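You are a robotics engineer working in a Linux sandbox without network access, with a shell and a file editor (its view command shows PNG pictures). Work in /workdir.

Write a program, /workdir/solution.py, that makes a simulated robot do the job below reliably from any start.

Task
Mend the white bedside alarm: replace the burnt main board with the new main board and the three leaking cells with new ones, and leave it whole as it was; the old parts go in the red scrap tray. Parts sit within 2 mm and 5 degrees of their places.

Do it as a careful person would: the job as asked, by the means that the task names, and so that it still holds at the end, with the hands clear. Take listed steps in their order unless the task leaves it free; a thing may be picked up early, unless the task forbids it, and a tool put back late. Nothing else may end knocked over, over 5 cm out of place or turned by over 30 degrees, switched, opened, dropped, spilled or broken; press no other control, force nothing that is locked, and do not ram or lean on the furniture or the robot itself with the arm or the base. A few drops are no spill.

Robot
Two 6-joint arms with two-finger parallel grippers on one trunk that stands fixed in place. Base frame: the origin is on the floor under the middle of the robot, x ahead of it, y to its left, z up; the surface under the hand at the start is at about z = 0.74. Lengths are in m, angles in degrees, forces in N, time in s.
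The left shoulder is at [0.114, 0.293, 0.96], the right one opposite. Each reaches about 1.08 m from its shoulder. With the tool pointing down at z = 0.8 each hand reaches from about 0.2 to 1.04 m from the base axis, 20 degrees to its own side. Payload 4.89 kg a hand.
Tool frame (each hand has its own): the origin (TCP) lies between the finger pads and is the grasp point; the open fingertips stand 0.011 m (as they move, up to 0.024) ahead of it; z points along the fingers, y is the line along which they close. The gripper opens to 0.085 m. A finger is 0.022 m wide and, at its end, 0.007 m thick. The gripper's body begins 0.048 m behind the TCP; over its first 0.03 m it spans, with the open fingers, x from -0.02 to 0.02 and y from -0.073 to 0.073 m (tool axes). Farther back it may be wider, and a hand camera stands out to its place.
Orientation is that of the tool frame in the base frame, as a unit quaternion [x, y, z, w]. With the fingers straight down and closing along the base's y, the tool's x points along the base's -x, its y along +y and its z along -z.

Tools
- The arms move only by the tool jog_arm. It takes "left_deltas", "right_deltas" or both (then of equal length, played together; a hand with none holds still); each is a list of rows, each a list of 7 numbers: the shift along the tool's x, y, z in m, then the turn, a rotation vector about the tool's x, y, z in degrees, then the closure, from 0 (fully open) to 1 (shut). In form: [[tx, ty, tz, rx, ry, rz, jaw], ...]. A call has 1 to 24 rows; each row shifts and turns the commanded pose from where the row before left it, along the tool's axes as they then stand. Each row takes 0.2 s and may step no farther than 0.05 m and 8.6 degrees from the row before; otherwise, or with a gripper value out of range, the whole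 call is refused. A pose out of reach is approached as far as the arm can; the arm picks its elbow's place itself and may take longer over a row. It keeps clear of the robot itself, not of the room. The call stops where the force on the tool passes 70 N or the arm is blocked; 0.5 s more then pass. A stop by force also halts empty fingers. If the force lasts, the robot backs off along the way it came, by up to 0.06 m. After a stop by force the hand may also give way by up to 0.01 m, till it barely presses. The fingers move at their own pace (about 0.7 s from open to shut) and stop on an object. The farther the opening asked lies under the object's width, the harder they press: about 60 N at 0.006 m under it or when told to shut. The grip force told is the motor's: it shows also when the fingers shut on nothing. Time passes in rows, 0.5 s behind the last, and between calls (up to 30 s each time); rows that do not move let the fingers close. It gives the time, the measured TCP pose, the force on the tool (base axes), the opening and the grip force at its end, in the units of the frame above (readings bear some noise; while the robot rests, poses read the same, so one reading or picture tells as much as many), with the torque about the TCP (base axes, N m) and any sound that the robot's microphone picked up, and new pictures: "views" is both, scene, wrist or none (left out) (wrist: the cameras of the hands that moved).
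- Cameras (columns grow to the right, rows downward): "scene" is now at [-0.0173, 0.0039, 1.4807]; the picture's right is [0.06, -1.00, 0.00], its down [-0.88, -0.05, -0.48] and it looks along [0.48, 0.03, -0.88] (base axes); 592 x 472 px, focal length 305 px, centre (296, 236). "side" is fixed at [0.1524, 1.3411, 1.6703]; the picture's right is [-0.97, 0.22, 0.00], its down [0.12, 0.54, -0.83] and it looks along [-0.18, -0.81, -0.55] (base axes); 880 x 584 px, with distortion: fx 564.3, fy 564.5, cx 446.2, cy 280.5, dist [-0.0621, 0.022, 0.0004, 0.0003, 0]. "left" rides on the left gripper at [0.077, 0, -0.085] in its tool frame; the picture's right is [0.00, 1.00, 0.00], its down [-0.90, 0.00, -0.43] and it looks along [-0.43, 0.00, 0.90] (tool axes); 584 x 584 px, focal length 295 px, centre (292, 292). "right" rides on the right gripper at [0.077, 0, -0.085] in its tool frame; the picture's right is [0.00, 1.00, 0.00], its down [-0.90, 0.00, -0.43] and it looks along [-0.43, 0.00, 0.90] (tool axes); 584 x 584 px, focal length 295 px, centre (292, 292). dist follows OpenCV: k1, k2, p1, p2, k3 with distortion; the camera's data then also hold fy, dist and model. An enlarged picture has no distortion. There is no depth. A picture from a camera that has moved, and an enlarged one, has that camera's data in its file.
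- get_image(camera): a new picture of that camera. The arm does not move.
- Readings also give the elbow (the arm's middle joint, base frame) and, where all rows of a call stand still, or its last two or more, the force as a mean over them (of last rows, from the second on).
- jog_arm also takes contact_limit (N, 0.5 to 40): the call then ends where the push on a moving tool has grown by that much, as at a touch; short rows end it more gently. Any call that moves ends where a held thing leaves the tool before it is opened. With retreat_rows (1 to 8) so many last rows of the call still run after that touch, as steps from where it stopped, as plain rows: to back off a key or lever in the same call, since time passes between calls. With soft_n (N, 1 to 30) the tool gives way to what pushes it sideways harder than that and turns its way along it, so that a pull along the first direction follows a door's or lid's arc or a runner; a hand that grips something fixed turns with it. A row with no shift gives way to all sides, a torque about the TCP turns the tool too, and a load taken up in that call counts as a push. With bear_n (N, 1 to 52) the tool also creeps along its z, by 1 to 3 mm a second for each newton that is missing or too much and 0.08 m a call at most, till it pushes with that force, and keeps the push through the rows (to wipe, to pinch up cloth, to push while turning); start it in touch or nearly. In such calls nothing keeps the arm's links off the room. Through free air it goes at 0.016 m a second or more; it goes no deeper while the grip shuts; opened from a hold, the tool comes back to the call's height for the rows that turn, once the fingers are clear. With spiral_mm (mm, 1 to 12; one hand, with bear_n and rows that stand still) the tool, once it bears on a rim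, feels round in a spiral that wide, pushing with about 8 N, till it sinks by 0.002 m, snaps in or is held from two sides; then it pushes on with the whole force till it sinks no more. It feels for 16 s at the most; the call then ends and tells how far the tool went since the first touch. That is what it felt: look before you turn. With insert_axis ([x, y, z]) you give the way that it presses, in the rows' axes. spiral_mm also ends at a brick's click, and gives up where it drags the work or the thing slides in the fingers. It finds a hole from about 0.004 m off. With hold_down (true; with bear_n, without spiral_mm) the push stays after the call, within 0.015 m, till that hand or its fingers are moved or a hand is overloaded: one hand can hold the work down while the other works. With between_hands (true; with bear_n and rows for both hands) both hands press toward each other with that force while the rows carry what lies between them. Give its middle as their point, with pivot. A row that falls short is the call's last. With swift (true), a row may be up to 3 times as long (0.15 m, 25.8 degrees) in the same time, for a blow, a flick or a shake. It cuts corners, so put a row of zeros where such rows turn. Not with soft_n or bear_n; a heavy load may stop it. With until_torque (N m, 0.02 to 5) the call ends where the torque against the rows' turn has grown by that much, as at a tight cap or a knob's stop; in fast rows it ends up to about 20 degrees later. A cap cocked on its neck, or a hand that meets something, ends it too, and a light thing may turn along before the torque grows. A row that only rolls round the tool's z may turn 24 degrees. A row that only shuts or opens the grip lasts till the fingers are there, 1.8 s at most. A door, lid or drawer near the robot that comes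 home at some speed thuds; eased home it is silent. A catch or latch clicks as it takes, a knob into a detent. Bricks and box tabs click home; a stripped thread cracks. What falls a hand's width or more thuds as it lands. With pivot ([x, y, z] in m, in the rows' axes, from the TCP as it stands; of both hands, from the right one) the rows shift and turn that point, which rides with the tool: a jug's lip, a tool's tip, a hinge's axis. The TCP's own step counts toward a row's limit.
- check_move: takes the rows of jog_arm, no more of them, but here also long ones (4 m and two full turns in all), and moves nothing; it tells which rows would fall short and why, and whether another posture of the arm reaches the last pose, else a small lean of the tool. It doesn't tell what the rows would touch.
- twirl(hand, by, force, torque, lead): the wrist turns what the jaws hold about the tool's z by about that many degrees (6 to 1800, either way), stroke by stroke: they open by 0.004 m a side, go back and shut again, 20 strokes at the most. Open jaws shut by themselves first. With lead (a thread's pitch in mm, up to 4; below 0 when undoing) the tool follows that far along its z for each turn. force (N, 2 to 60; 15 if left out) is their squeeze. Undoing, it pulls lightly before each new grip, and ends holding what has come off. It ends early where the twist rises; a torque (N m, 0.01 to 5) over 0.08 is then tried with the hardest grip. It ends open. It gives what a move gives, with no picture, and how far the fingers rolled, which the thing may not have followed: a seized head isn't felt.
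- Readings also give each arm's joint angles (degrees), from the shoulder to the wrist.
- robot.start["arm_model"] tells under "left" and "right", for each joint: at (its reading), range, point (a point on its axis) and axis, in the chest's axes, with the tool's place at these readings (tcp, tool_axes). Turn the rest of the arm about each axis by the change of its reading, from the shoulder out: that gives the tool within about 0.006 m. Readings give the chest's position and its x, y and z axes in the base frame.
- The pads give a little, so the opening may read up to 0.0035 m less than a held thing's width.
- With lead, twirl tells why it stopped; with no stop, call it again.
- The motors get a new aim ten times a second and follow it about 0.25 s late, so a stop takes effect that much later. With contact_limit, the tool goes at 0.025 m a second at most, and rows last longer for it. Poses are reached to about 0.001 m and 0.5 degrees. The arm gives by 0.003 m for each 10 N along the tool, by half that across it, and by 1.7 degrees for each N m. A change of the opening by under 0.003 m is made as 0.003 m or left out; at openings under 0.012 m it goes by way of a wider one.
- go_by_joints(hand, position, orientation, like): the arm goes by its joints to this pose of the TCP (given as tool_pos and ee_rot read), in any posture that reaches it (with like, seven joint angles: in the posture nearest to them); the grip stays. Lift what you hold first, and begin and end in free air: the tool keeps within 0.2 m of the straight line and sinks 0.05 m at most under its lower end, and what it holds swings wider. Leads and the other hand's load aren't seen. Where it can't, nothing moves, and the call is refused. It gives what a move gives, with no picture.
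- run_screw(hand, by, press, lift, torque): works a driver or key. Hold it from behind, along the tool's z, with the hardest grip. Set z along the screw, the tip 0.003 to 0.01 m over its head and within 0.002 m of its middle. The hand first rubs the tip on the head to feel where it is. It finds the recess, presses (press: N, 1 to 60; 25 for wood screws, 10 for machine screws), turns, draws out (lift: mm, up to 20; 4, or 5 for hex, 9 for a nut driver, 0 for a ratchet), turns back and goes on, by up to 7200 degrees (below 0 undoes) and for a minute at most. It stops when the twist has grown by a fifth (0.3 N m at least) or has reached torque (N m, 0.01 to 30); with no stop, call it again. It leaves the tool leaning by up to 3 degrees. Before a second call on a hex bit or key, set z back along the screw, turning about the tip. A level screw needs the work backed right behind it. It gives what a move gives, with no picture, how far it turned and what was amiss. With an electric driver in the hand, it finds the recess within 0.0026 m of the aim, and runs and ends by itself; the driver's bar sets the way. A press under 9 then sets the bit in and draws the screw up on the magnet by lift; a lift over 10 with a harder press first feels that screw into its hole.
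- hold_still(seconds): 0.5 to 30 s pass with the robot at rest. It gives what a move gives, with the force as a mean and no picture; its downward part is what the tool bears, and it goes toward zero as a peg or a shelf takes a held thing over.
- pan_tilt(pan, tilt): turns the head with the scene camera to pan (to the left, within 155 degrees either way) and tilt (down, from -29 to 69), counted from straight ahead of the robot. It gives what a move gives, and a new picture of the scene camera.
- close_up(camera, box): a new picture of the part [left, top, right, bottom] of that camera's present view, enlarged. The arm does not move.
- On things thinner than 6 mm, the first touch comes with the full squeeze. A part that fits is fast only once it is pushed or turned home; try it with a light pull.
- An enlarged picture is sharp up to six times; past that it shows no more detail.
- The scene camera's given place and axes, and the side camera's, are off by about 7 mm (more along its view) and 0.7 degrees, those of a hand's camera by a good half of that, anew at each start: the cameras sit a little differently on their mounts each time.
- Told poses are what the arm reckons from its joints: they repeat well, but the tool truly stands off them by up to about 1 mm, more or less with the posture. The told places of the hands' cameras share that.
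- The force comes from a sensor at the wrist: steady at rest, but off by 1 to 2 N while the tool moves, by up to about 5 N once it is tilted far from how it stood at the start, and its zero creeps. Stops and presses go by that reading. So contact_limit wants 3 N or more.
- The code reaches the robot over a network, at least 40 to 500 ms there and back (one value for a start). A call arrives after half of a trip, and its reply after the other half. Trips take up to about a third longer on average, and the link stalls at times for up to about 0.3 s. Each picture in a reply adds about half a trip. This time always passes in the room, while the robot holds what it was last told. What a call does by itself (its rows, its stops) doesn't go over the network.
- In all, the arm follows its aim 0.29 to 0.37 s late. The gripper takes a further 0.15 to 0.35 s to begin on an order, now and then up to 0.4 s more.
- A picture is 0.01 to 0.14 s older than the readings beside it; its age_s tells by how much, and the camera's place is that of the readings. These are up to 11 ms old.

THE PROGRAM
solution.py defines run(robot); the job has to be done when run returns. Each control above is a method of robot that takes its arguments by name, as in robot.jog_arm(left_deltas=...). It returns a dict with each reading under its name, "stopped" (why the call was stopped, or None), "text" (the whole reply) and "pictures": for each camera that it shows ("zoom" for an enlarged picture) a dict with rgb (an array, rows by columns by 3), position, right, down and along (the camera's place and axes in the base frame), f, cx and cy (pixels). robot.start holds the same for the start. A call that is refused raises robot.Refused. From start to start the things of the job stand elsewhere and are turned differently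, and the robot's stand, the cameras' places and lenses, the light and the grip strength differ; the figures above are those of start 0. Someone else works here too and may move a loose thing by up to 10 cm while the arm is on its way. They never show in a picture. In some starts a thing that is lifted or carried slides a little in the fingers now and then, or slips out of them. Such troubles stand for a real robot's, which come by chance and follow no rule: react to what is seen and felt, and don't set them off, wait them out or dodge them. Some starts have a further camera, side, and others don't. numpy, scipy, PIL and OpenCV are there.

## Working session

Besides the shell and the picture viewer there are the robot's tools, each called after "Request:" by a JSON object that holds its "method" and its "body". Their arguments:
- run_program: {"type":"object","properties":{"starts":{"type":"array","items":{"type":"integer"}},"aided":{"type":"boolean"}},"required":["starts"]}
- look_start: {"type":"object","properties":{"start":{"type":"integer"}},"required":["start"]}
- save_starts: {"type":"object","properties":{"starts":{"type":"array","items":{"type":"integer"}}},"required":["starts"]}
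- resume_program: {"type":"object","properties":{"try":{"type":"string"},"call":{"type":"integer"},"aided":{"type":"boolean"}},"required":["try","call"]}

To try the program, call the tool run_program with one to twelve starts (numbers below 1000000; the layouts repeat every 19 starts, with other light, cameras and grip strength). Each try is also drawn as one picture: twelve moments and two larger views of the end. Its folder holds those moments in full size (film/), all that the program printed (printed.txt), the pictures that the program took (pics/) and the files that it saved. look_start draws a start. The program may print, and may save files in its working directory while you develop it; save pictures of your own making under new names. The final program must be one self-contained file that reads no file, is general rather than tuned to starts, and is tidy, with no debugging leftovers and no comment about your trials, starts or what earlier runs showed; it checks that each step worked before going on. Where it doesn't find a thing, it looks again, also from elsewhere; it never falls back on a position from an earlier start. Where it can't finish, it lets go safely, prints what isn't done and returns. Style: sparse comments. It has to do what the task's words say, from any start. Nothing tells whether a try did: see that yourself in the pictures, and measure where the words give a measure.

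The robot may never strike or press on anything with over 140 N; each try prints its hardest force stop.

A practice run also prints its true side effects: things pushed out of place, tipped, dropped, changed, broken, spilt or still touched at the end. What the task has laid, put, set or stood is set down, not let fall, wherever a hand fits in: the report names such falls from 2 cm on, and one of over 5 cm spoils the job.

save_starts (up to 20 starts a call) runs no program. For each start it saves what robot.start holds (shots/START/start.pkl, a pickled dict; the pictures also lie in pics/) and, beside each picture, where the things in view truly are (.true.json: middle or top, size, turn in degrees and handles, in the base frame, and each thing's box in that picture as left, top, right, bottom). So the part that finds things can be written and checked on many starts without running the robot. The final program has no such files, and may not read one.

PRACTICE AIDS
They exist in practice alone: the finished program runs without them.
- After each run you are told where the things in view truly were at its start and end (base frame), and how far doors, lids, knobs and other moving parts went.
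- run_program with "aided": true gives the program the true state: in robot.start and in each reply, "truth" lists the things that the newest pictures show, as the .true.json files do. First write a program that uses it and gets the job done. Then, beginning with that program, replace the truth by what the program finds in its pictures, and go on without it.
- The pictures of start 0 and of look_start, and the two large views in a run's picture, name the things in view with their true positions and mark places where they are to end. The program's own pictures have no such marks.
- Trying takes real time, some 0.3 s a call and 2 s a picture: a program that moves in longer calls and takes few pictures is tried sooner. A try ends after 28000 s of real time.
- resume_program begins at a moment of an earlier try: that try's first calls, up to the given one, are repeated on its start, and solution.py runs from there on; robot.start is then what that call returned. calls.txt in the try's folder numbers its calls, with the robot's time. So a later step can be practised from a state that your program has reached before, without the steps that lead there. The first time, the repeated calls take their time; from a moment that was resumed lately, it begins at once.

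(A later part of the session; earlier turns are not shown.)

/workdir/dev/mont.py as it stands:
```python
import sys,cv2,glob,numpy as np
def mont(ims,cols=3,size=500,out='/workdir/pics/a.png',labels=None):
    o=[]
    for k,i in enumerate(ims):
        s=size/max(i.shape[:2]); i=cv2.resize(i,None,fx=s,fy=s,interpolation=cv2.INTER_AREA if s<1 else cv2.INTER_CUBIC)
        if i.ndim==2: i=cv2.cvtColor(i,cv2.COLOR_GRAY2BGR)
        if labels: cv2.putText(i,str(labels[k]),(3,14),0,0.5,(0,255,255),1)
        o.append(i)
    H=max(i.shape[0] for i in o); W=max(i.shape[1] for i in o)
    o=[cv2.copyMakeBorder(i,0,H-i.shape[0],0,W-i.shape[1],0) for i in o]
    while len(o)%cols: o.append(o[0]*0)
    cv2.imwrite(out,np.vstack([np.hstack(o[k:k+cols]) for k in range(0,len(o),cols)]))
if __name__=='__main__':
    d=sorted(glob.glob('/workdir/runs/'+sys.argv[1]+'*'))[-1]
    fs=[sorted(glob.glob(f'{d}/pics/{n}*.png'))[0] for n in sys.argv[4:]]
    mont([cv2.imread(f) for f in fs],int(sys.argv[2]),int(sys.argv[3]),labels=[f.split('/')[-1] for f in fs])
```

Request:
{"method": "run_program", "body": {"starts": [304,305,306,307,308,309,310,311,312,313,314,316]}}

```text
start 304: the program ran to its end; ended at 799 s after 370 calls; force stops 0; side effects: none; picture: runs/065_start304/film.png
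truly, at the start (base frame, m): clock front case middle [0.393, 0.173, 0.759], turned -79.0 degrees; new main board middle [0.34, 0.033, 0.764], turned -90.0 degrees; clock back shell middle [0.391, 0.173, 0.775], turned -79.0 degrees; new cell middle [0.391, 0.005, 0.756], turned -144.0 degrees; new cell middle [0.265, -0.076, 0.756], turned 31.0 degrees; new cell middle [0.348, -0.213, 0.745], turned 40.0 degrees; battery bay lid middle [0.394, 0.159, 0.785], turned -79.0 degrees; red scrap tray top [0.49, -0.032, 0.755], turned -90.0 degrees; scrap tray middle [0.49, -0.032, 0.764], turned -90.0 degrees; leaflet middle [0.765, 0.066, 0.873], turned -82.0 degrees; teal t-shirt middle [0.594, 0.687, 0.776], its own corners (two of the hem, then the upper outer ends) [[0.539, 0.642, 0.741], [0.576, 0.758, 0.741], [0.517, 0.687, 0.744], [0.618, 0.607, 0.741]], the middle of its top edge [0.553, 0.607, 0.762], 14% lying open; folded grey t-shirt middle [0.664, -0.391, 0.769], turned -89.0 degrees; project board middle [0.415, 0.173, 0.75], turned -90.0 degrees; folded grey t-shirt middle [0.681, -0.386, 0.749], turned -91.0 degrees
truly, at the end (base frame, m): clock front case middle [0.399, 0.175, 0.759], turned -79.0 degrees; new main board middle [0.393, 0.196, 0.767], turned -79.0 degrees; clock back shell middle [0.397, 0.175, 0.775], turned -79.0 degrees; new cell middle [0.395, 0.185, 0.784], turned -79.0 degrees; new cell middle [0.4, 0.161, 0.784], turned -79.0 degrees; new cell middle [0.405, 0.137, 0.784], turned -79.0 degrees; battery bay lid middle [0.4, 0.161, 0.785], turned -79.0 degrees; burnt main board middle [0.493, 0.013, 0.76], turned 0.0 degrees; leaking cell middle [0.49, -0.037, 0.76], turned 90.0 degrees; leaking cell middle [0.49, -0.061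, 0.76], turned 90.0 degrees; leaking cell middle [0.491, -0.086, 0.76], turned 90.0 degrees; red scrap tray top [0.49, -0.032, 0.755], turned -90.0 degrees; banana plug middle [0.416, -0.452, 0.746], turned 0.0 degrees; banana plug middle [0.454, -0.452, 0.746], turned 0.0 degrees; banana plug middle [0.374, -0.452, 0.746], turned 0.0 degrees; banana plug middle [0.336, -0.452, 0.746], turned 0.0 degrees
The clock is mended.

start 305: the program ran to its end; ended at 697 s after 334 calls; force stops 0; side effects: none; picture: runs/065_start305/film.png
truly, at the start (base frame, m): clock front case middle [0.413, 0.158, 0.759], turned -134.0 degrees; new main board middle [0.34, -0.017, 0.764], turned -90.0 degrees; clock back shell middle [0.411, 0.159, 0.775], turned -134.0 degrees; new cell middle [0.283, 0.007, 0.756], turned 2.0 degrees; new cell middle [0.232, -0.16, 0.745], turned -164.0 degrees; new cell middle [0.432, -0.248, 0.745], turned 157.0 degrees; battery bay lid middle [0.402, 0.149, 0.785], turned -134.0 degrees; red scrap tray top [0.49, -0.082, 0.755], turned -90.0 degrees; scrap tray middle [0.49, -0.082, 0.764], turned -90.0 degrees; project board middle [0.415, 0.123, 0.75], turned -90.0 degrees; leaflet middle [0.783, 0.143, 0.873], turned -95.0 degrees; teal t-shirt middle [0.594, 0.637, 0.776], its own corners (two of the hem, then the upper outer ends) [[0.539, 0.592, 0.741], [0.576, 0.708, 0.741], [0.517, 0.637, 0.744], [0.618, 0.557, 0.741]], the middle of its top edge [0.553, 0.557, 0.762], 14% lying open; folded grey t-shirt middle [0.664, -0.441, 0.769], turned -89.0 degrees; folded grey t-shirt middle [0.681, -0.436, 0.749], turned -91.0 degrees
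truly, at the end (base frame, m): clock front case middle [0.421, 0.158, 0.759], turned -134.0 degrees; new main board middle [0.435, 0.175, 0.767], turned -134.0 degrees; clock back shell middle [0.42, 0.159, 0.775], turned -134.0 degrees; new cell middle [0.427, 0.166, 0.784], turned -135.0 degrees; new cell middle [0.393, 0.132, 0.785], turned 46.0 degrees; new cell middle [0.41, 0.149, 0.784], turned -134.0 degrees; battery bay lid middle [0.41, 0.149, 0.785], turned -134.0 degrees; burnt main board middle [0.491, -0.13, 0.76], turned 179.0 degrees; leaking cell middle [0.49, -0.076, 0.76], turned -90.0 degrees; leaking cell middle [0.49, -0.052, 0.76], turned -90.0 degrees; leaking cell middle [0.49, -0.027, 0.76], turned -89.0 degrees; red scrap tray top [0.49, -0.082, 0.755], turned -90.0 degrees; teal t-shirt middle [0.594, 0.637, 0.776], its own corners (two of the hem, then the upper outer ends) [[0.539, 0.592, 0.741], [0.576, 0.708, 0.741], [0.517, 0.637, 0.744], [0.618, 0.557, 0.741]], the middle of its top edge [0.553, 0.557, 0.762], 14% lying open; banana plug middle [0.454, 0.748, 0.746], turned 180.0 degrees; banana plug middle [0.416, -0.502, 0.746], turned 0.0 degrees; banana plug middle [0.454, -0.502, 0.746], turned 0.0 degrees
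The clock is mended.

start 306: the program ran to its end; ended at 697 s after 380 calls; force stops 0; side effects: none; picture: runs/065_start306/film.png
truly, at the start (base frame, m): clock front case middle [0.382, 0.146, 0.759], turned -57.0 degrees; new main board middle [0.34, -0.067, 0.764], turned -90.0 degrees; clock back shell middle [0.38, 0.145, 0.775], turned -57.0 degrees; new cell middle [0.463, 0.031, 0.756], turned -76.0 degrees; new cell middle [0.425, -0.019, 0.756], turned -77.0 degrees; new cell middle [0.309, -0.308, 0.745], turned -134.0 degrees; battery bay lid middle [0.388, 0.133, 0.785], turned -57.0 degrees; red scrap tray top [0.49, -0.132, 0.755], turned -90.0 degrees; scrap tray middle [0.49, -0.132, 0.764], turned -90.0 degrees; teal t-shirt middle [0.594, 0.587, 0.776], its own corners (two of the hem, then the upper outer ends) [[0.539, 0.542, 0.741], [0.576, 0.658, 0.741], [0.517, 0.587, 0.744], [0.618, 0.507, 0.741]], the middle of its top edge [0.553, 0.507, 0.762], 14% lying open; leaflet middle [0.798, -0.024, 0.873], turned -89.0 degrees; project board middle [0.415, 0.073, 0.75], turned -90.0 degrees
truly, at the end (base frame, m): clock front case middle [0.383, 0.148, 0.759], turned -56.0 degrees; new main board middle [0.369, 0.166, 0.767], turned -56.0 degrees; clock back shell middle [0.381, 0.147, 0.775], turned -56.0 degrees; new cell middle [0.402, 0.116, 0.784], turned -56.0 degrees; new cell middle [0.389, 0.136, 0.784], turned -56.0 degrees; new cell middle [0.376, 0.156, 0.784], turned -56.0 degrees; battery bay lid middle [0.389, 0.136, 0.785], turned -56.0 degrees; burnt main board middle [0.491, -0.176, 0.76], turned -1.0 degrees; leaking cell middle [0.491, -0.126, 0.76], turned 89.0 degrees; leaking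 cell middle [0.49, -0.092, 0.76], turned -91.0 degrees; leaking cell middle [0.492, -0.079, 0.76], turned 89.0 degrees; red scrap tray top [0.49, -0.132, 0.755], turned -90.0 degrees; teal t-shirt middle [0.594, 0.587, 0.776], its own corners (two of the hem, then the upper outer ends) [[0.539, 0.542, 0.741], [0.576, 0.658, 0.741], [0.517, 0.587, 0.744], [0.618, 0.507, 0.741]], the middle of its top edge [0.553, 0.507, 0.762], 14% lying open; banana plug middle [0.416, 0.698, 0.746], turned 180.0 degrees; banana plug middle [0.454, 0.698, 0.746], turned 180.0 degrees; banana plug middle [0.374, 0.698, 0.746], turned 180.0 degrees
The clock is mended.

start 307: the program ran to its end; ended at 676 s after 392 calls; force stops 0; side effects: none; picture: runs/065_start307/film.png
truly, at the start (base frame, m): clock front case middle [0.451, 0.073, 0.759], turned -128.0 degrees; new main board middle [0.426, -0.076, 0.764], turned -96.0 degrees; clock back shell middle [0.45, 0.075, 0.775], turned -128.0 degrees; new cell middle [0.41, -0.17, 0.756], turned 8.0 degrees; new cell middle [0.351, -0.183, 0.756], turned 17.0 degrees; new cell middle [0.431, -0.235, 0.756], turned -114.0 degrees; battery bay lid middle [0.441, 0.064, 0.785], turned -128.0 degrees; red scrap tray top [0.568, -0.157, 0.755], turned -96.0 degrees; scrap tray middle [0.568, -0.157, 0.764], turned -96.0 degrees; project board middle [0.515, 0.055, 0.75], turned -96.0 degrees; leaflet middle [0.852, 0.146, 0.873], turned -88.0 degrees
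truly, at the end (base frame, m): clock front case middle [0.459, 0.074, 0.759], turned -127.0 degrees; new main board middle [0.471, 0.092, 0.767], turned -128.0 degrees; clock back shell middle [0.458, 0.075, 0.775], turned -128.0 degrees; new cell middle [0.449, 0.064, 0.784], turned -128.0 degrees; new cell middle [0.435, 0.045, 0.784], turned -128.0 degrees; new cell middle [0.464, 0.083, 0.784], turned -128.0 degrees; battery bay lid middle [0.449, 0.064, 0.785], turned -128.0 degrees; burnt main board middle [0.592, -0.189, 0.76], turned 173.0 degrees; leaking cell middle [0.569, -0.152, 0.76], turned -96.0 degrees; leaking cell middle [0.573, -0.124, 0.76], turned -97.0 degrees; leaking cell middle [0.575, -0.1, 0.76], turned -96.0 degrees; red scrap tray top [0.568, -0.157, 0.755], turned -96.0 degrees; banana plug middle [0.424, 0.698, 0.746], turned 180.0 degrees; banana plug middle [0.386, 0.698, 0.746], turned -180.0 degrees; banana plug middle [0.466, 0.698, 0.746], turned 180.0 degrees; banana plug middle [0.344, 0.698, 0.746], turned 180.0 degrees
The clock is mended.

start 308: the program ran to its end; ended at 571 s after 331 calls; force stops 0; side effects: none; picture: runs/065_start308/film.png
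truly, at the start (base frame, m): clock front case middle [0.345, 0.077, 0.759], turned -79.0 degrees; new main board middle [0.349, -0.05, 0.764], turned -94.0 degrees; clock back shell middle [0.344, 0.076, 0.775], turned -79.0 degrees; new cell middle [0.397, -0.066, 0.756], turned 131.0 degrees; new cell middle [0.475, -0.128, 0.756], turned 59.0 degrees; new cell middle [0.269, -0.182, 0.756], turned 153.0 degrees; battery bay lid middle [0.346, 0.063, 0.785], turned -79.0 degrees; red scrap tray top [0.513, 0.047, 0.755], turned -24.0 degrees; leaflet middle [0.772, 0.231, 0.873], turned -99.0 degrees; project board middle [0.433, 0.084, 0.75], turned -94.0 degrees; scrap tray middle [0.513, 0.047, 0.764], turned -24.0 degrees; folded grey t-shirt middle [0.664, -0.441, 0.769], turned -89.0 degrees
truly, at the end (base frame, m): clock front case middle [0.34, 0.075, 0.759], turned -100.0 degrees; new main board middle [0.342, 0.097, 0.767], turned -100.0 degrees; clock back shell middle [0.451, 0.3, 0.765], turned -96.0 degrees; new cell middle [0.397, -0.066, 0.756], turned 131.0 degrees; new cell middle [0.475, -0.128, 0.756], turned 59.0 degrees; new cell middle [0.27, -0.182, 0.756], turned 153.0 degrees; battery bay lid middle [0.38, 0.336, 0.758], turned -102.0 degrees; burnt main board middle [0.555, 0.029, 0.76], turned -113.0 degrees; leaking cell middle [0.509, 0.048, 0.76], turned -25.0 degrees; leaking cell middle [0.483, 0.059, 0.76], turned -23.0 degrees; leaking cell middle [0.461, 0.07, 0.76], turned -24.0 degrees; red scrap tray top [0.513, 0.047, 0.755], turned -24.0 degrees; teal t-shirt middle [0.594, 0.637, 0.776], its own corners (two of the hem, then the upper outer ends) [[0.539, 0.592, 0.741], [0.576, 0.708, 0.741], [0.517, 0.637, 0.744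], [0.618, 0.557, 0.741]], the middle of its top edge [0.553, 0.557, 0.762], 14% lying open; banana plug middle [0.416, -0.502, 0.746], turned 0.0 degrees; banana plug middle [0.416, 0.748, 0.746], turned 180.0 degrees; banana plug middle [0.454, -0.502, 0.746], turned 0.0 degrees
Trouble in the step "fit the back shell": the back shell cannot be made out.
Trouble in the step "fit the back shell": the back shell cannot be made out.
Trouble in the step "fit the back shell": the back shell cannot be measured.
Not done: fit the back shell, fit new cell 1, fit new cell 2, fit new cell 3, fit the lid, check the clock, check the tray

start 309: the program ran to its end; ended at 1116 s after 523 calls; force stops 0; side effects: none; picture: runs/065_start309/film.png
truly, at the start (base frame, m): clock front case middle [0.395, 0.15, 0.759], turned -96.0 degrees; new main board middle [0.345, -0.067, 0.764], turned -89.0 degrees; clock back shell middle [0.393, 0.15, 0.775], turned -96.0 degrees; new cell middle [0.288, -0.159, 0.756], turned 100.0 degrees; new cell middle [0.419, 0.017, 0.756], turned 129.0 degrees; new cell middle [0.37, -0.26, 0.745], turned -89.0 degrees; battery bay lid middle [0.391, 0.136, 0.785], turned -96.0 degrees; red scrap tray top [0.496, -0.13, 0.755], turned -89.0 degrees; scrap tray middle [0.496, -0.13, 0.764], turned -89.0 degrees; leaflet middle [0.754, 0.058, 0.873], turned -85.0 degrees; teal t-shirt middle [0.594, 0.587, 0.776], its own corners (two of the hem, then the upper outer ends) [[0.539, 0.542, 0.741], [0.576, 0.658, 0.741], [0.517, 0.587, 0.744], [0.618, 0.507, 0.741]], the middle of its top edge [0.553, 0.507, 0.762], 14% lying open; project board middle [0.417, 0.074, 0.75], turned -89.0 degrees
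truly, at the end (base frame, m): clock front case middle [0.399, 0.154, 0.759], turned -94.0 degrees; new main board middle [0.399, 0.176, 0.767], turned -94.0 degrees; clock back shell middle [0.397, 0.154, 0.775], turned -94.0 degrees; new cell middle [0.398, 0.164, 0.784], turned 87.0 degrees; new cell middle [0.395, 0.116, 0.784], turned -94.0 degrees; new cell middle [0.396, 0.14, 0.784], turned 86.0 degrees; battery bay lid middle [0.396, 0.14, 0.785], turned -94.0 degrees; burnt main board middle [0.496, -0.174, 0.76], turned -179.0 degrees; leaking cell middle [0.496, -0.125, 0.76], turned -89.0 degrees; leaking cell middle [0.497, -0.098, 0.76], turned -89.0 degrees; leaking cell middle [0.495, -0.072, 0.76], turned -90.0 degrees; red scrap tray top [0.496, -0.13, 0.755], turned -89.0 degrees; teal t-shirt middle [0.594, 0.587, 0.776], its own corners (two of the hem, then the upper outer ends) [[0.539, 0.542, 0.741], [0.576, 0.658, 0.741], [0.517, 0.587, 0.744], [0.618, 0.507, 0.741]], the middle of its top edge [0.553, 0.507, 0.762], 14% lying open; banana plug middle [0.416, 0.698, 0.746], turned 180.0 degrees; banana plug middle [0.454, 0.698, 0.746], turned 180.0 degrees; banana plug middle [0.374, 0.698, 0.746], turned 180.0 degrees
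The clock is mended.

start 310: the program ran to its end; ended at 733 s after 355 calls; force stops 0; side effects: none; picture: runs/065_start310/film.png
truly, at the start (base frame, m): clock front case middle [0.518, 0.081, 0.759], turned -106.0 degrees; new main board middle [0.355, -0.087, 0.764], turned -91.0 degrees; clock back shell middle [0.517, 0.081, 0.775], turned -106.0 degrees; new cell middle [0.417, 0.065, 0.756], turned -44.0 degrees; new cell middle [0.408, -0.021, 0.756], turned 100.0 degrees; new cell middle [0.28, -0.256, 0.756], turned -40.0 degrees; battery bay lid middle [0.513, 0.068, 0.785], turned -106.0 degrees; red scrap tray top [0.504, -0.155, 0.755], turned -91.0 degrees; scrap tray middle [0.504, -0.155, 0.764], turned -91.0 degrees; project board middle [0.433, 0.051, 0.75], turned -91.0 degrees; leaflet middle [0.786, 0.125, 0.873], turned -70.0 degrees; folded grey t-shirt middle [0.664, -0.491, 0.769], turned -89.0 degrees; folded grey t-shirt middle [0.681, -0.486, 0.749], turned -91.0 degrees; teal t-shirt middle [0.594, 0.587, 0.776], its own corners (two of the hem, then the upper outer ends) [[0.539, 0.542, 0.741], [0.576, 0.658, 0.741], [0.517, 0.587, 0.744], [0.618, 0.507, 0.741]], the middle of its top edge [0.553, 0.507, 0.762], 14% lying open
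truly, at the end (base frame, m): clock front case middle [0.532, 0.08, 0.759], turned -106.0 degrees; new main board middle [0.537, 0.102, 0.767], turned -106.0 degrees; clock back shell middle [0.531, 0.081, 0.775], turned -106.0 degrees; new cell middle [0.533, 0.091, 0.784], turned -106.0 degrees; new cell middle [0.527, 0.068, 0.784], turned -106.0 degrees; new cell middle [0.52, 0.044, 0.784], turned -106.0 degrees; battery bay lid middle [0.527, 0.067, 0.785], turned -106.0 degrees; burnt main board middle [0.503, -0.202, 0.76], turned 178.0 degrees; leaking cell middle [0.506, -0.15, 0.76], turned -91.0 degrees; leaking cell middle [0.505, -0.123, 0.76], turned -91.0 degrees; leaking cell middle [0.505, -0.098, 0.76], turned -91.0 degrees; red scrap tray top [0.504, -0.155, 0.755], turned -91.0 degrees; teal t-shirt middle [0.594, 0.587, 0.776], its own corners (two of the hem, then the upper outer ends) [[0.539, 0.542, 0.741], [0.576, 0.658, 0.741], [0.517, 0.587, 0.744], [0.618, 0.507, 0.741]], the middle of its top edge [0.553, 0.507, 0.762], 14% lying open; banana plug middle [0.416, 0.698, 0.746], turned 180.0 degrees; banana plug middle [0.454, 0.698, 0.746], turned 180.0 degrees; banana plug middle [0.374, 0.698, 0.746], turned 180.0 degrees
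The clock is mended.

start 311: the program ran to its end; ended at 946 s after 530 calls; force stops 0; side effects: none; picture: runs/065_start311/film.png
truly, at the start (base frame, m): clock front case middle [0.463, 0.172, 0.759], turned -72.0 degrees; new main board middle [0.34, -0.017, 0.764], turned -90.0 degrees; clock back shell middle [0.462, 0.171, 0.775], turned -72.0 degrees; new cell middle [0.245, -0.086, 0.745], turned 1.0 degrees; new cell middle [0.25, -0.037, 0.754], turned 102.0 degrees; new cell middle [0.268, -0.254, 0.745], turned -174.0 degrees; battery bay lid middle [0.466, 0.158, 0.785], turned -72.0 degrees; red scrap tray top [0.496, -0.037, 0.755], turned -86.0 degrees; scrap tray middle [0.496, -0.037, 0.764], turned -86.0 degrees; leaflet middle [0.791, 0.172, 0.873], turned -100.0 degrees; teal t-shirt middle [0.594, 0.637, 0.776], its own corners (two of the hem, then the upper outer ends) [[0.539, 0.592, 0.741], [0.576, 0.708, 0.741], [0.517, 0.637, 0.744], [0.618, 0.557, 0.741]], the middle of its top edge [0.553, 0.557, 0.762], 14% lying open; project board middle [0.415, 0.123, 0.75], turned -90.0 degrees
truly, at the end (base frame, m): clock front case middle [0.467, 0.179, 0.759], turned -71.0 degrees; new main board middle [0.458, 0.199, 0.767], turned -71.0 degrees; clock back shell middle [0.465, 0.179, 0.775], turned -71.0 degrees; new cell middle [0.47, 0.165, 0.785], turned -71.0 degrees; new cell middle [0.462, 0.188, 0.784], turned -71.0 degrees; new cell middle [0.477, 0.143, 0.784], turned -71.0 degrees; battery bay lid middle [0.47, 0.165, 0.785], turned -71.0 degrees; burnt main board middle [0.489, 0.011, 0.76], turned 4.0 degrees; leaking cell middle [0.493, -0.044, 0.76], turned 95.0 degrees; leaking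 cell middle [0.499, -0.067, 0.76], turned 95.0 degrees; leaking cell middle [0.497, -0.095, 0.76], turned 94.0 degrees; red scrap tray top [0.496, -0.037, 0.755], turned -86.0 degrees; teal t-shirt middle [0.594, 0.637, 0.776], its own corners (two of the hem, then the upper outer ends) [[0.539, 0.592, 0.741], [0.576, 0.708, 0.741], [0.517, 0.637, 0.744], [0.618, 0.557, 0.741]], the middle of its top edge [0.553, 0.557, 0.762], 14% lying open; banana plug middle [0.416, 0.748, 0.746], turned 180.0 degrees; banana plug middle [0.416, -0.502, 0.746], turned 0.0 degrees; banana plug middle [0.454, 0.748, 0.746], turned 180.0 degrees
The clock is mended.

start 312: the program ran to its end; ended at 731 s after 404 calls; force stops 0; side effects: none; picture: runs/065_start312/film.png
truly, at the start (base frame, m): clock front case middle [0.414, 0.115, 0.759], turned -67.0 degrees; new main board middle [0.39, -0.067, 0.764], turned -90.0 degrees; clock back shell middle [0.412, 0.114, 0.775], turned -67.0 degrees; new cell middle [0.525, 0.053, 0.756], turned -104.0 degrees; new cell middle [0.529, -0.018, 0.756], turned -97.0 degrees; new cell middle [0.365, -0.291, 0.745], turned -80.0 degrees; battery bay lid middle [0.418, 0.101, 0.785], turned -67.0 degrees; red scrap tray top [0.54, -0.132, 0.755], turned -90.0 degrees; scrap tray middle [0.54, -0.132, 0.764], turned -90.0 degrees; leaflet middle [0.796, -0.017, 0.873], turned -106.0 degrees; teal t-shirt middle [0.644, 0.587, 0.776], its own corners (two of the hem, then the upper outer ends) [[0.589, 0.542, 0.741], [0.626, 0.658, 0.741], [0.567, 0.587, 0.744], [0.668, 0.507, 0.741]], the middle of its top edge [0.603, 0.507, 0.762], 14% lying open; project board middle [0.465, 0.073, 0.75], turned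 -90.0 degrees; folded grey t-shirt middle [0.714, -0.491, 0.769], turned -89.0 degrees; folded grey t-shirt middle [0.731, -0.486, 0.749], turned -91.0 degrees
truly, at the end (base frame, m): clock front case middle [0.421, 0.116, 0.759], turned -64.0 degrees; new main board middle [0.409, 0.134, 0.767], turned -63.0 degrees; clock back shell middle [0.419, 0.115, 0.775], turned -64.0 degrees; new cell middle [0.436, 0.081, 0.784], turned -64.0 degrees; new cell middle [0.425, 0.102, 0.785], turned -64.0 degrees; battery bay lid middle [0.425, 0.102, 0.785], turned -64.0 degrees; burnt main board middle [0.516, -0.18, 0.76], turned -1.0 degrees; leaking cell middle [0.541, -0.128, 0.76], turned 89.0 degrees; leaking cell middle [0.542, -0.103, 0.76], turned 91.0 degrees; leaking cell middle [0.54, -0.07, 0.76], turned 90.0 degrees; red scrap tray top [0.54, -0.131, 0.755], turned -90.0 degrees; banana plug middle [0.424, 0.698, 0.746], turned 180.0 degrees; banana plug middle [0.386, 0.698, 0.746], turned -180.0 degrees; banana plug middle [0.466, 0.698, 0.746], turned 180.0 degrees; banana plug middle [0.344, 0.698, 0.746], turned 180.0 degrees; banana plug middle [0.504, 0.698, 0.746], turned 180.0 degrees
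The clock is mended.

start 313: the program ran to its end; ended at 822 s after 369 calls; force stops 0; side effects: none; picture: runs/065_start313/film.png
truly, at the start (base frame, m): clock front case middle [0.376, 0.032, 0.759], turned -111.0 degrees; new main board middle [0.341, -0.132, 0.764], turned -91.0 degrees; clock back shell middle [0.374, 0.033, 0.775], turned -111.0 degrees; new cell middle [0.266, -0.219, 0.756], turned 25.0 degrees; new cell middle [0.249, -0.114, 0.753], turned 97.0 degrees; new cell middle [0.309, -0.294, 0.756], turned 20.0 degrees; battery bay lid middle [0.369, 0.02, 0.785], turned -111.0 degrees; red scrap tray top [0.49, -0.199, 0.755], turned -91.0 degrees; leaflet middle [0.807, 0.135, 0.873], turned -71.0 degrees; scrap tray middle [0.49, -0.199, 0.764], turned -91.0 degrees; folded grey t-shirt middle [0.664, -0.541, 0.769], turned -89.0 degrees; folded grey t-shirt middle [0.681, -0.536, 0.749], turned -91.0 degrees; project board middle [0.419, 0.007, 0.75], turned -91.0 degrees; banana plug middle [0.454, -0.602, 0.746], turned 0.0 degrees; banana plug middle [0.416, -0.602, 0.746], turned 0.0 degrees; teal t-shirt middle [0.594, 0.537, 0.776], its own corners (two of the hem, then the upper outer ends) [[0.539, 0.492, 0.741], [0.576, 0.608, 0.741], [0.517, 0.537, 0.744], [0.618, 0.457, 0.741]], the middle of its top edge [0.553, 0.457, 0.762], 14% lying open
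truly, at the end (base frame, m): clock front case middle [0.383, 0.033, 0.759], turned -110.0 degrees; new main board middle [0.389, 0.054, 0.767], turned -110.0 degrees; clock back shell middle [0.381, 0.033, 0.775], turned -110.0 degrees; new cell middle [0.377, 0.02, 0.785], turned -110.0 degrees; new cell middle [0.385, 0.043, 0.784], turned -110.0 degrees; new cell middle [0.369, -0.002, 0.784], turned -110.0 degrees; battery bay lid middle [0.377, 0.02, 0.785], turned -110.0 degrees; burnt main board middle [0.491, -0.243, 0.76], turned 179.0 degrees; leaking cell middle [0.491, -0.194, 0.76], turned -92.0 degrees; leaking cell middle [0.491, -0.168, 0.76], turned -92.0 degrees; leaking cell middle [0.492, -0.142, 0.76], turned -92.0 degrees; red scrap tray top [0.49, -0.199, 0.755], turned -91.0 degrees; banana plug middle [0.416, 0.648, 0.746], turned 180.0 degrees; banana plug middle [0.454, 0.648, 0.746], turned 180.0 degrees; scrap tray middle [0.49, -0.199, 0.764], turned -91.0 degrees; teal t-shirt middle [0.594, 0.537, 0.776], its own corners (two of the hem, then the upper outer ends) [[0.539, 0.492, 0.741], [0.576, 0.608, 0.741], [0.517, 0.537, 0.744], [0.618, 0.457, 0.741]], the middle of its top edge [0.553, 0.457, 0.762], 14% lying open
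The clock is mended.

start 314: the program ran to its end; ended at 616 s after 325 calls; force stops 0; side effects: none; picture: runs/065_start314/film.png
truly, at the start (base frame, m): clock front case middle [0.503, 0.149, 0.759], turned -122.0 degrees; new main board middle [0.501, 0.022, 0.764], turned -90.0 degrees; clock back shell middle [0.501, 0.15, 0.775], turned -122.0 degrees; new cell middle [0.377, -0.075, 0.745], turned -9.0 degrees; new cell middle [0.456, -0.023, 0.756], turned 179.0 degrees; new cell middle [0.464, -0.141, 0.756], turned 175.0 degrees; battery bay lid middle [0.494, 0.138, 0.785], turned -122.0 degrees; red scrap tray top [0.651, -0.043, 0.755], turned -90.0 degrees; project board middle [0.577, 0.162, 0.75], turned -90.0 degrees; scrap tray middle [0.651, -0.043, 0.764], turned -90.0 degrees; leaflet middle [0.943, 0.269, 0.873], turned -94.0 degrees; banana plug middle [0.524, -0.452, 0.746], turned 0.0 degrees; banana plug middle [0.566, -0.452, 0.746], turned 0.0 degrees; banana plug middle [0.486, -0.452, 0.746], turned 0.0 degrees; banana plug middle [0.604, -0.452, 0.746], turned 0.0 degrees; jack plug middle [0.444, -0.453, 0.746], turned 0.0 degrees
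truly, at the end (base frame, m): clock front case middle [0.51, 0.152, 0.759], turned -121.0 degrees; new main board middle [0.52, 0.172, 0.767], turned -121.0 degrees; clock back shell middle [0.508, 0.153, 0.775], turned -121.0 degrees; new cell middle [0.489, 0.12, 0.784], turned -121.0 degrees; new cell middle [0.513, 0.161, 0.784], turned -121.0 degrees; new cell middle [0.501, 0.141, 0.785], turned -121.0 degrees; battery bay lid middle [0.501, 0.141, 0.785], turned -121.0 degrees; burnt main board middle [0.652, -0.089, 0.76], turned 179.0 degrees; leaking cell middle [0.651, -0.037, 0.76], turned -90.0 degrees; leaking cell middle [0.651, -0.011, 0.76], turned -90.0 degrees; leaking cell middle [0.651, 0.015, 0.76], turned -90.0 degrees; red scrap tray top [0.651, -0.044, 0.755], turned -90.0 degrees; jack plug middle [0.406, -0.453, 0.746], turned 0.0 degrees; jack plug middle [0.444, -0.453, 0.746], turned 0.0 degrees; banana plug middle [0.486, -0.452, 0.746], turned 0.0 degrees; banana plug middle [0.524, -0.452, 0.746], turned 0.0 degrees
The clock is mended.

start 316: the program ran to its end; ended at 548 s after 224 calls; force stops 0; side effects: none; picture: runs/065_start316/film.png
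truly, at the start (base frame, m): clock front case middle [0.387, 0.168, 0.759], turned -134.0 degrees; new main board middle [0.344, -0.054, 0.764], turned -91.0 degrees; clock back shell middle [0.386, 0.169, 0.775], turned -134.0 degrees; new cell middle [0.268, -0.058, 0.756], turned -54.0 degrees; new cell middle [0.248, -0.226, 0.753], turned 87.0 degrees; new cell middle [0.315, -0.243, 0.753], turned 16.0 degrees; battery bay lid middle [0.376, 0.159, 0.785], turned -134.0 degrees; red scrap tray top [0.496, -0.045, 0.755], turned 139.0 degrees; scrap tray middle [0.496, -0.045, 0.764], turned 139.0 degrees; project board middle [0.422, 0.084, 0.75], turned -91.0 degrees; leaflet middle [0.745, 0.201, 0.873], turned -89.0 degrees; teal t-shirt middle [0.594, 0.587, 0.776], its own corners (two of the hem, then the upper outer ends) [[0.539, 0.542, 0.741], [0.576, 0.658, 0.741], [0.517, 0.587, 0.744], [0.618, 0.507, 0.741]], the middle of its top edge [0.553, 0.507, 0.762], 14% lying open
truly, at the end (base frame, m): clock front case middle [0.389, 0.17, 0.759], turned -132.0 degrees; new main board middle [0.344, -0.054, 0.764], turned -91.0 degrees; clock back shell middle [0.39, 0.326, 0.765], turned -112.0 degrees; new cell middle [0.268, -0.058, 0.756], turned -54.0 degrees; new cell middle [0.246, -0.226, 0.753], turned 87.0 degrees; new cell middle [0.315, -0.245, 0.752], turned 17.0 degrees; battery bay lid middle [0.32, 0.051, 0.758], turned -133.0 degrees; burnt main board middle [0.402, 0.188, 0.767], turned -132.0 degrees; leaking cell middle [0.501, -0.048, 0.76], turned -41.0 degrees; leaking cell middle [0.518, -0.062, 0.76], turned -41.0 degrees; leaking cell middle [0.549, -0.092, 0.76], turned 136.0 degrees; red scrap tray top [0.496, -0.045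, 0.755], turned 139.0 degrees; teal t-shirt middle [0.594, 0.587, 0.776], its own corners (two of the hem, then the upper outer ends) [[0.539, 0.542, 0.741], [0.576, 0.658, 0.741], [0.517, 0.587, 0.744], [0.618, 0.507, 0.741]], the middle of its top edge [0.553, 0.507, 0.762], 14% lying open; banana plug middle [0.416, 0.698, 0.746], turned 180.0 degrees; banana plug middle [0.454, 0.698, 0.746], turned 180.0 degrees; banana plug middle [0.374, 0.698, 0.746], turned 180.0 degrees
Trouble in the step "scrap the burnt board": the left hand cannot hold the clock.
Trouble in the step "scrap the burnt board": the left hand cannot hold the clock.
Trouble in the step "scrap the burnt board": the left hand cannot hold the clock.
Not done: scrap the burnt board, fit the new board, fit the back shell, fit new cell 1, fit new cell 2, fit new cell 3, fit the lid, check the clock, check the tray
```

```bash
cd /workdir; cat dev/all.py; ls runs/065_start308/pics | tail -30; ls runs/065_start316/pics | tail -30; tail -75 runs/065_start316/calls.txt | awk '{printf "%s:%s:%s  ",$1,$2,$4}'
```

```text
import sys,glob,cv2
sys.path.insert(0,'/workdir/dev')
from mont import mont
d=glob.glob('/workdir/runs/'+sys.argv[1])[0]
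fs=[f for f in sorted(glob.glob(d+'/pics/*.png')) if int(f.split('/')[-1][:3])>=int(sys.argv[3])]
mont([cv2.imread(f) for f in fs],10,150,out='/workdir/pics/'+sys.argv[2]+'.png',labels=[f.split('/')[-1][:3] for f in fs])
344_zoom.json
344_zoom.png
346_zoom.json
346_zoom.png
348_zoom.json
348_zoom.png
350_zoom.json
350_zoom.png
352_zoom.json
352_zoom.png
354_zoom.json
354_zoom.png
356_zoom.json
356_zoom.png
358_zoom.json
358_zoom.png
360_zoom.json
360_zoom.png
362_zoom.json
362_zoom.png
364_zoom.json
364_zoom.png
366_zoom.json
366_zoom.png
368_zoom.json
368_zoom.png
371_zoom.json
371_zoom.png
373_zoom.json
373_zoom.png
148_zoom.json
148_zoom.png
161_zoom.json
161_zoom.png
165_zoom.json
165_zoom.png
189_zoom.json
189_zoom.png
196_zoom.json
196_zoom.png
203_zoom.json
203_zoom.png
210_zoom.json
210_zoom.png
218_zoom.json
218_zoom.png
223_zoom.json
223_zoom.png
230_zoom.json
230_zoom.png
237_zoom.json
237_zoom.png
243_zoom.json
243_zoom.png
250_zoom.json
250_zoom.png
255_zoom.json
255_zoom.png
262_zoom.json
262_zoom.png
150:340.2:jog_arm  151:342.3:jog_arm  152:343.8:jog_arm  153:348.1:jog_arm  154:352.3:jog_arm  155:352.6:close_up  156:355.0:jog_arm  157:358.6:jog_arm  158:360.6:jog_arm  159:364.7:jog_arm  160:368.9:jog_arm  161:369.2:close_up  162:371.5:jog_arm  163:375.1:jog_arm  164:377.0:jog_arm  165:381.1:jog_arm  166:385.3:jog_arm  167:385.6:close_up  168:387.9:jog_arm  169:391.8:jog_arm  170:393.7:jog_arm  171:397.9:jog_arm  172:402.0:jog_arm  173:402.4:close_up  174:404.7:jog_arm  175:408.4:jog_arm  176:410.4:jog_arm  177:414.5:jog_arm  178:417.3:jog_arm  179:421.5:jog_arm  180:421.8:close_up  181:426.4:jog_arm  182:428.3:jog_arm  183:432.5:jog_arm  184:436.6:jog_arm  185:437.1:close_up  186:439.5:jog_arm  187:443.1:jog_arm  188:445.1:jog_arm  189:449.2:jog_arm  190:453.4:jog_arm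  191:453.6:close_up  192:456.1:jog_arm  193:459.6:jog_arm  194:461.5:jog_arm  195:465.7:jog_arm  196:469.9:jog_arm  197:470.2:close_up  198:472.5:jog_arm  199:476.2:jog_arm  200:478.1:jog_arm  201:482.2:jog_arm  202:486.4:jog_arm  203:486.6:close_up  204:489.0:jog_arm  205:492.7:jog_arm  206:494.7:jog_arm  207:498.8:jog_arm  208:502.9:jog_arm  209:503.4:close_up  210:507.9:jog_arm  211:510.0:jog_arm  212:514.1:jog_arm  213:518.2:jog_arm  214:518.6:close_up  215:521.0:jog_arm  216:524.8:jog_arm  217:526.7:jog_arm  218:530.9:jog_arm  219:535.1:jog_arm  220:535.4:close_up  221:537.7:jog_arm  222:541.4:jog_arm  223:543.3:jog_arm  224:547.5:jog_arm  
```

View /workdir/runs/065_start308/film.png

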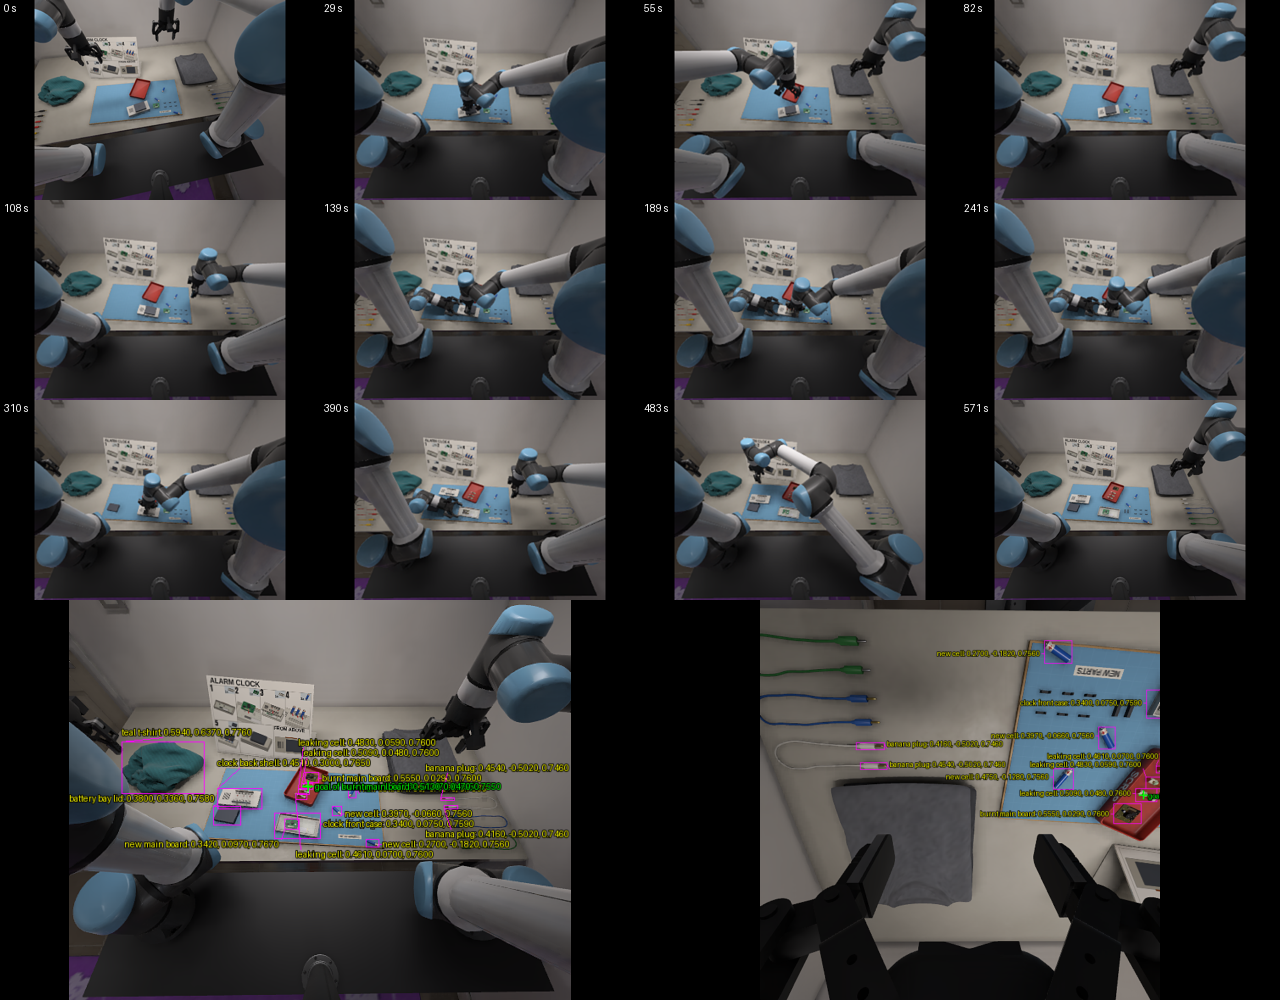

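View /workdir/runs/065_start316/film.png

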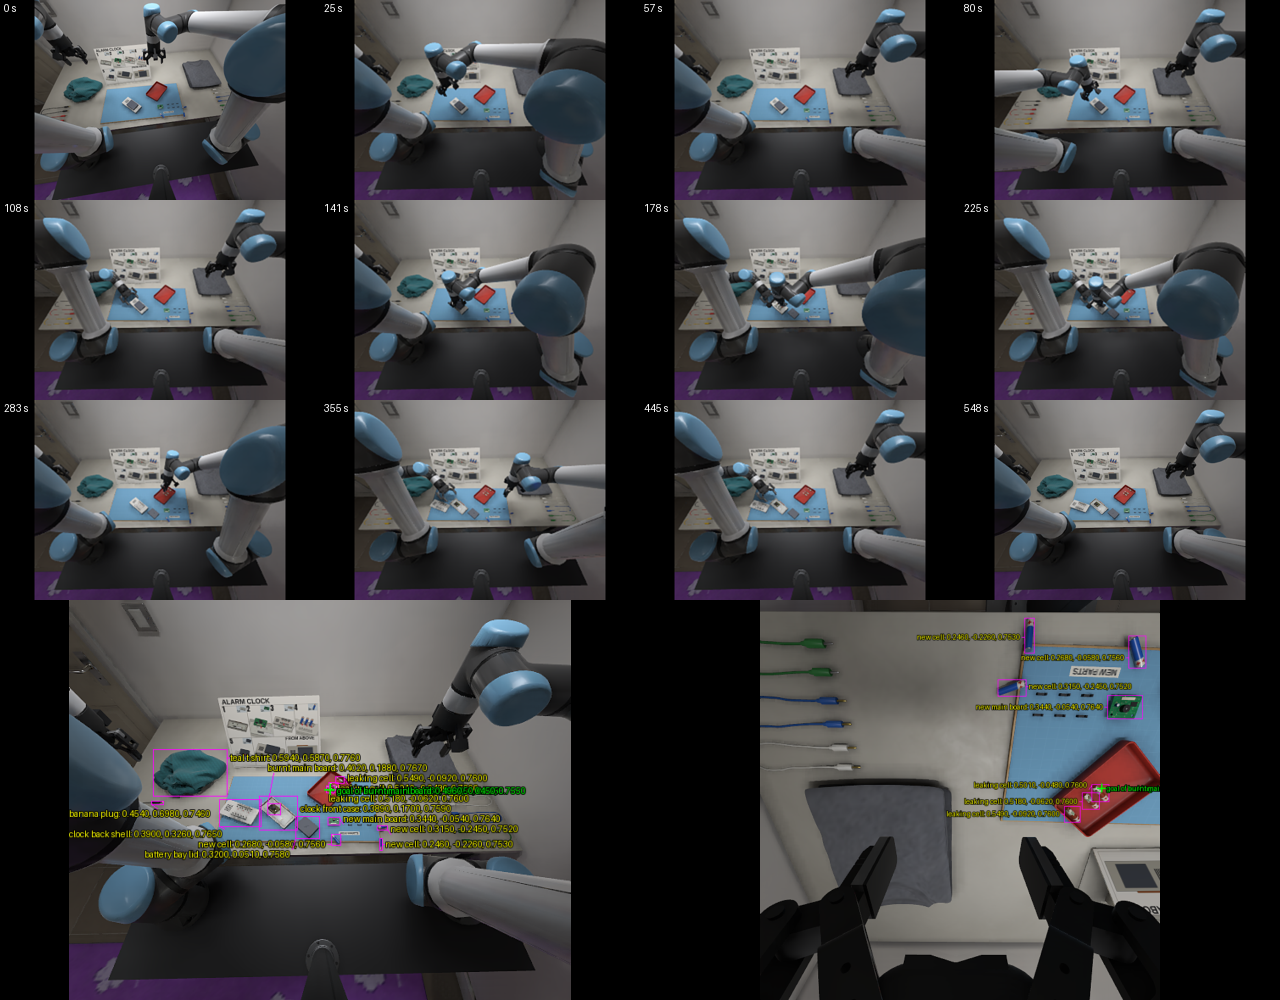

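```bash
cd /workdir && python3 dev/all.py 065_start308 a 150; python3 dev/all.py 065_start316 b 0; python3 -c "
import cv2
for n in 'ab': print(cv2.imread('pics/%s.png'%n).shape)"
```

```text
(900, 1500, 3)
(750, 1500, 3)
```

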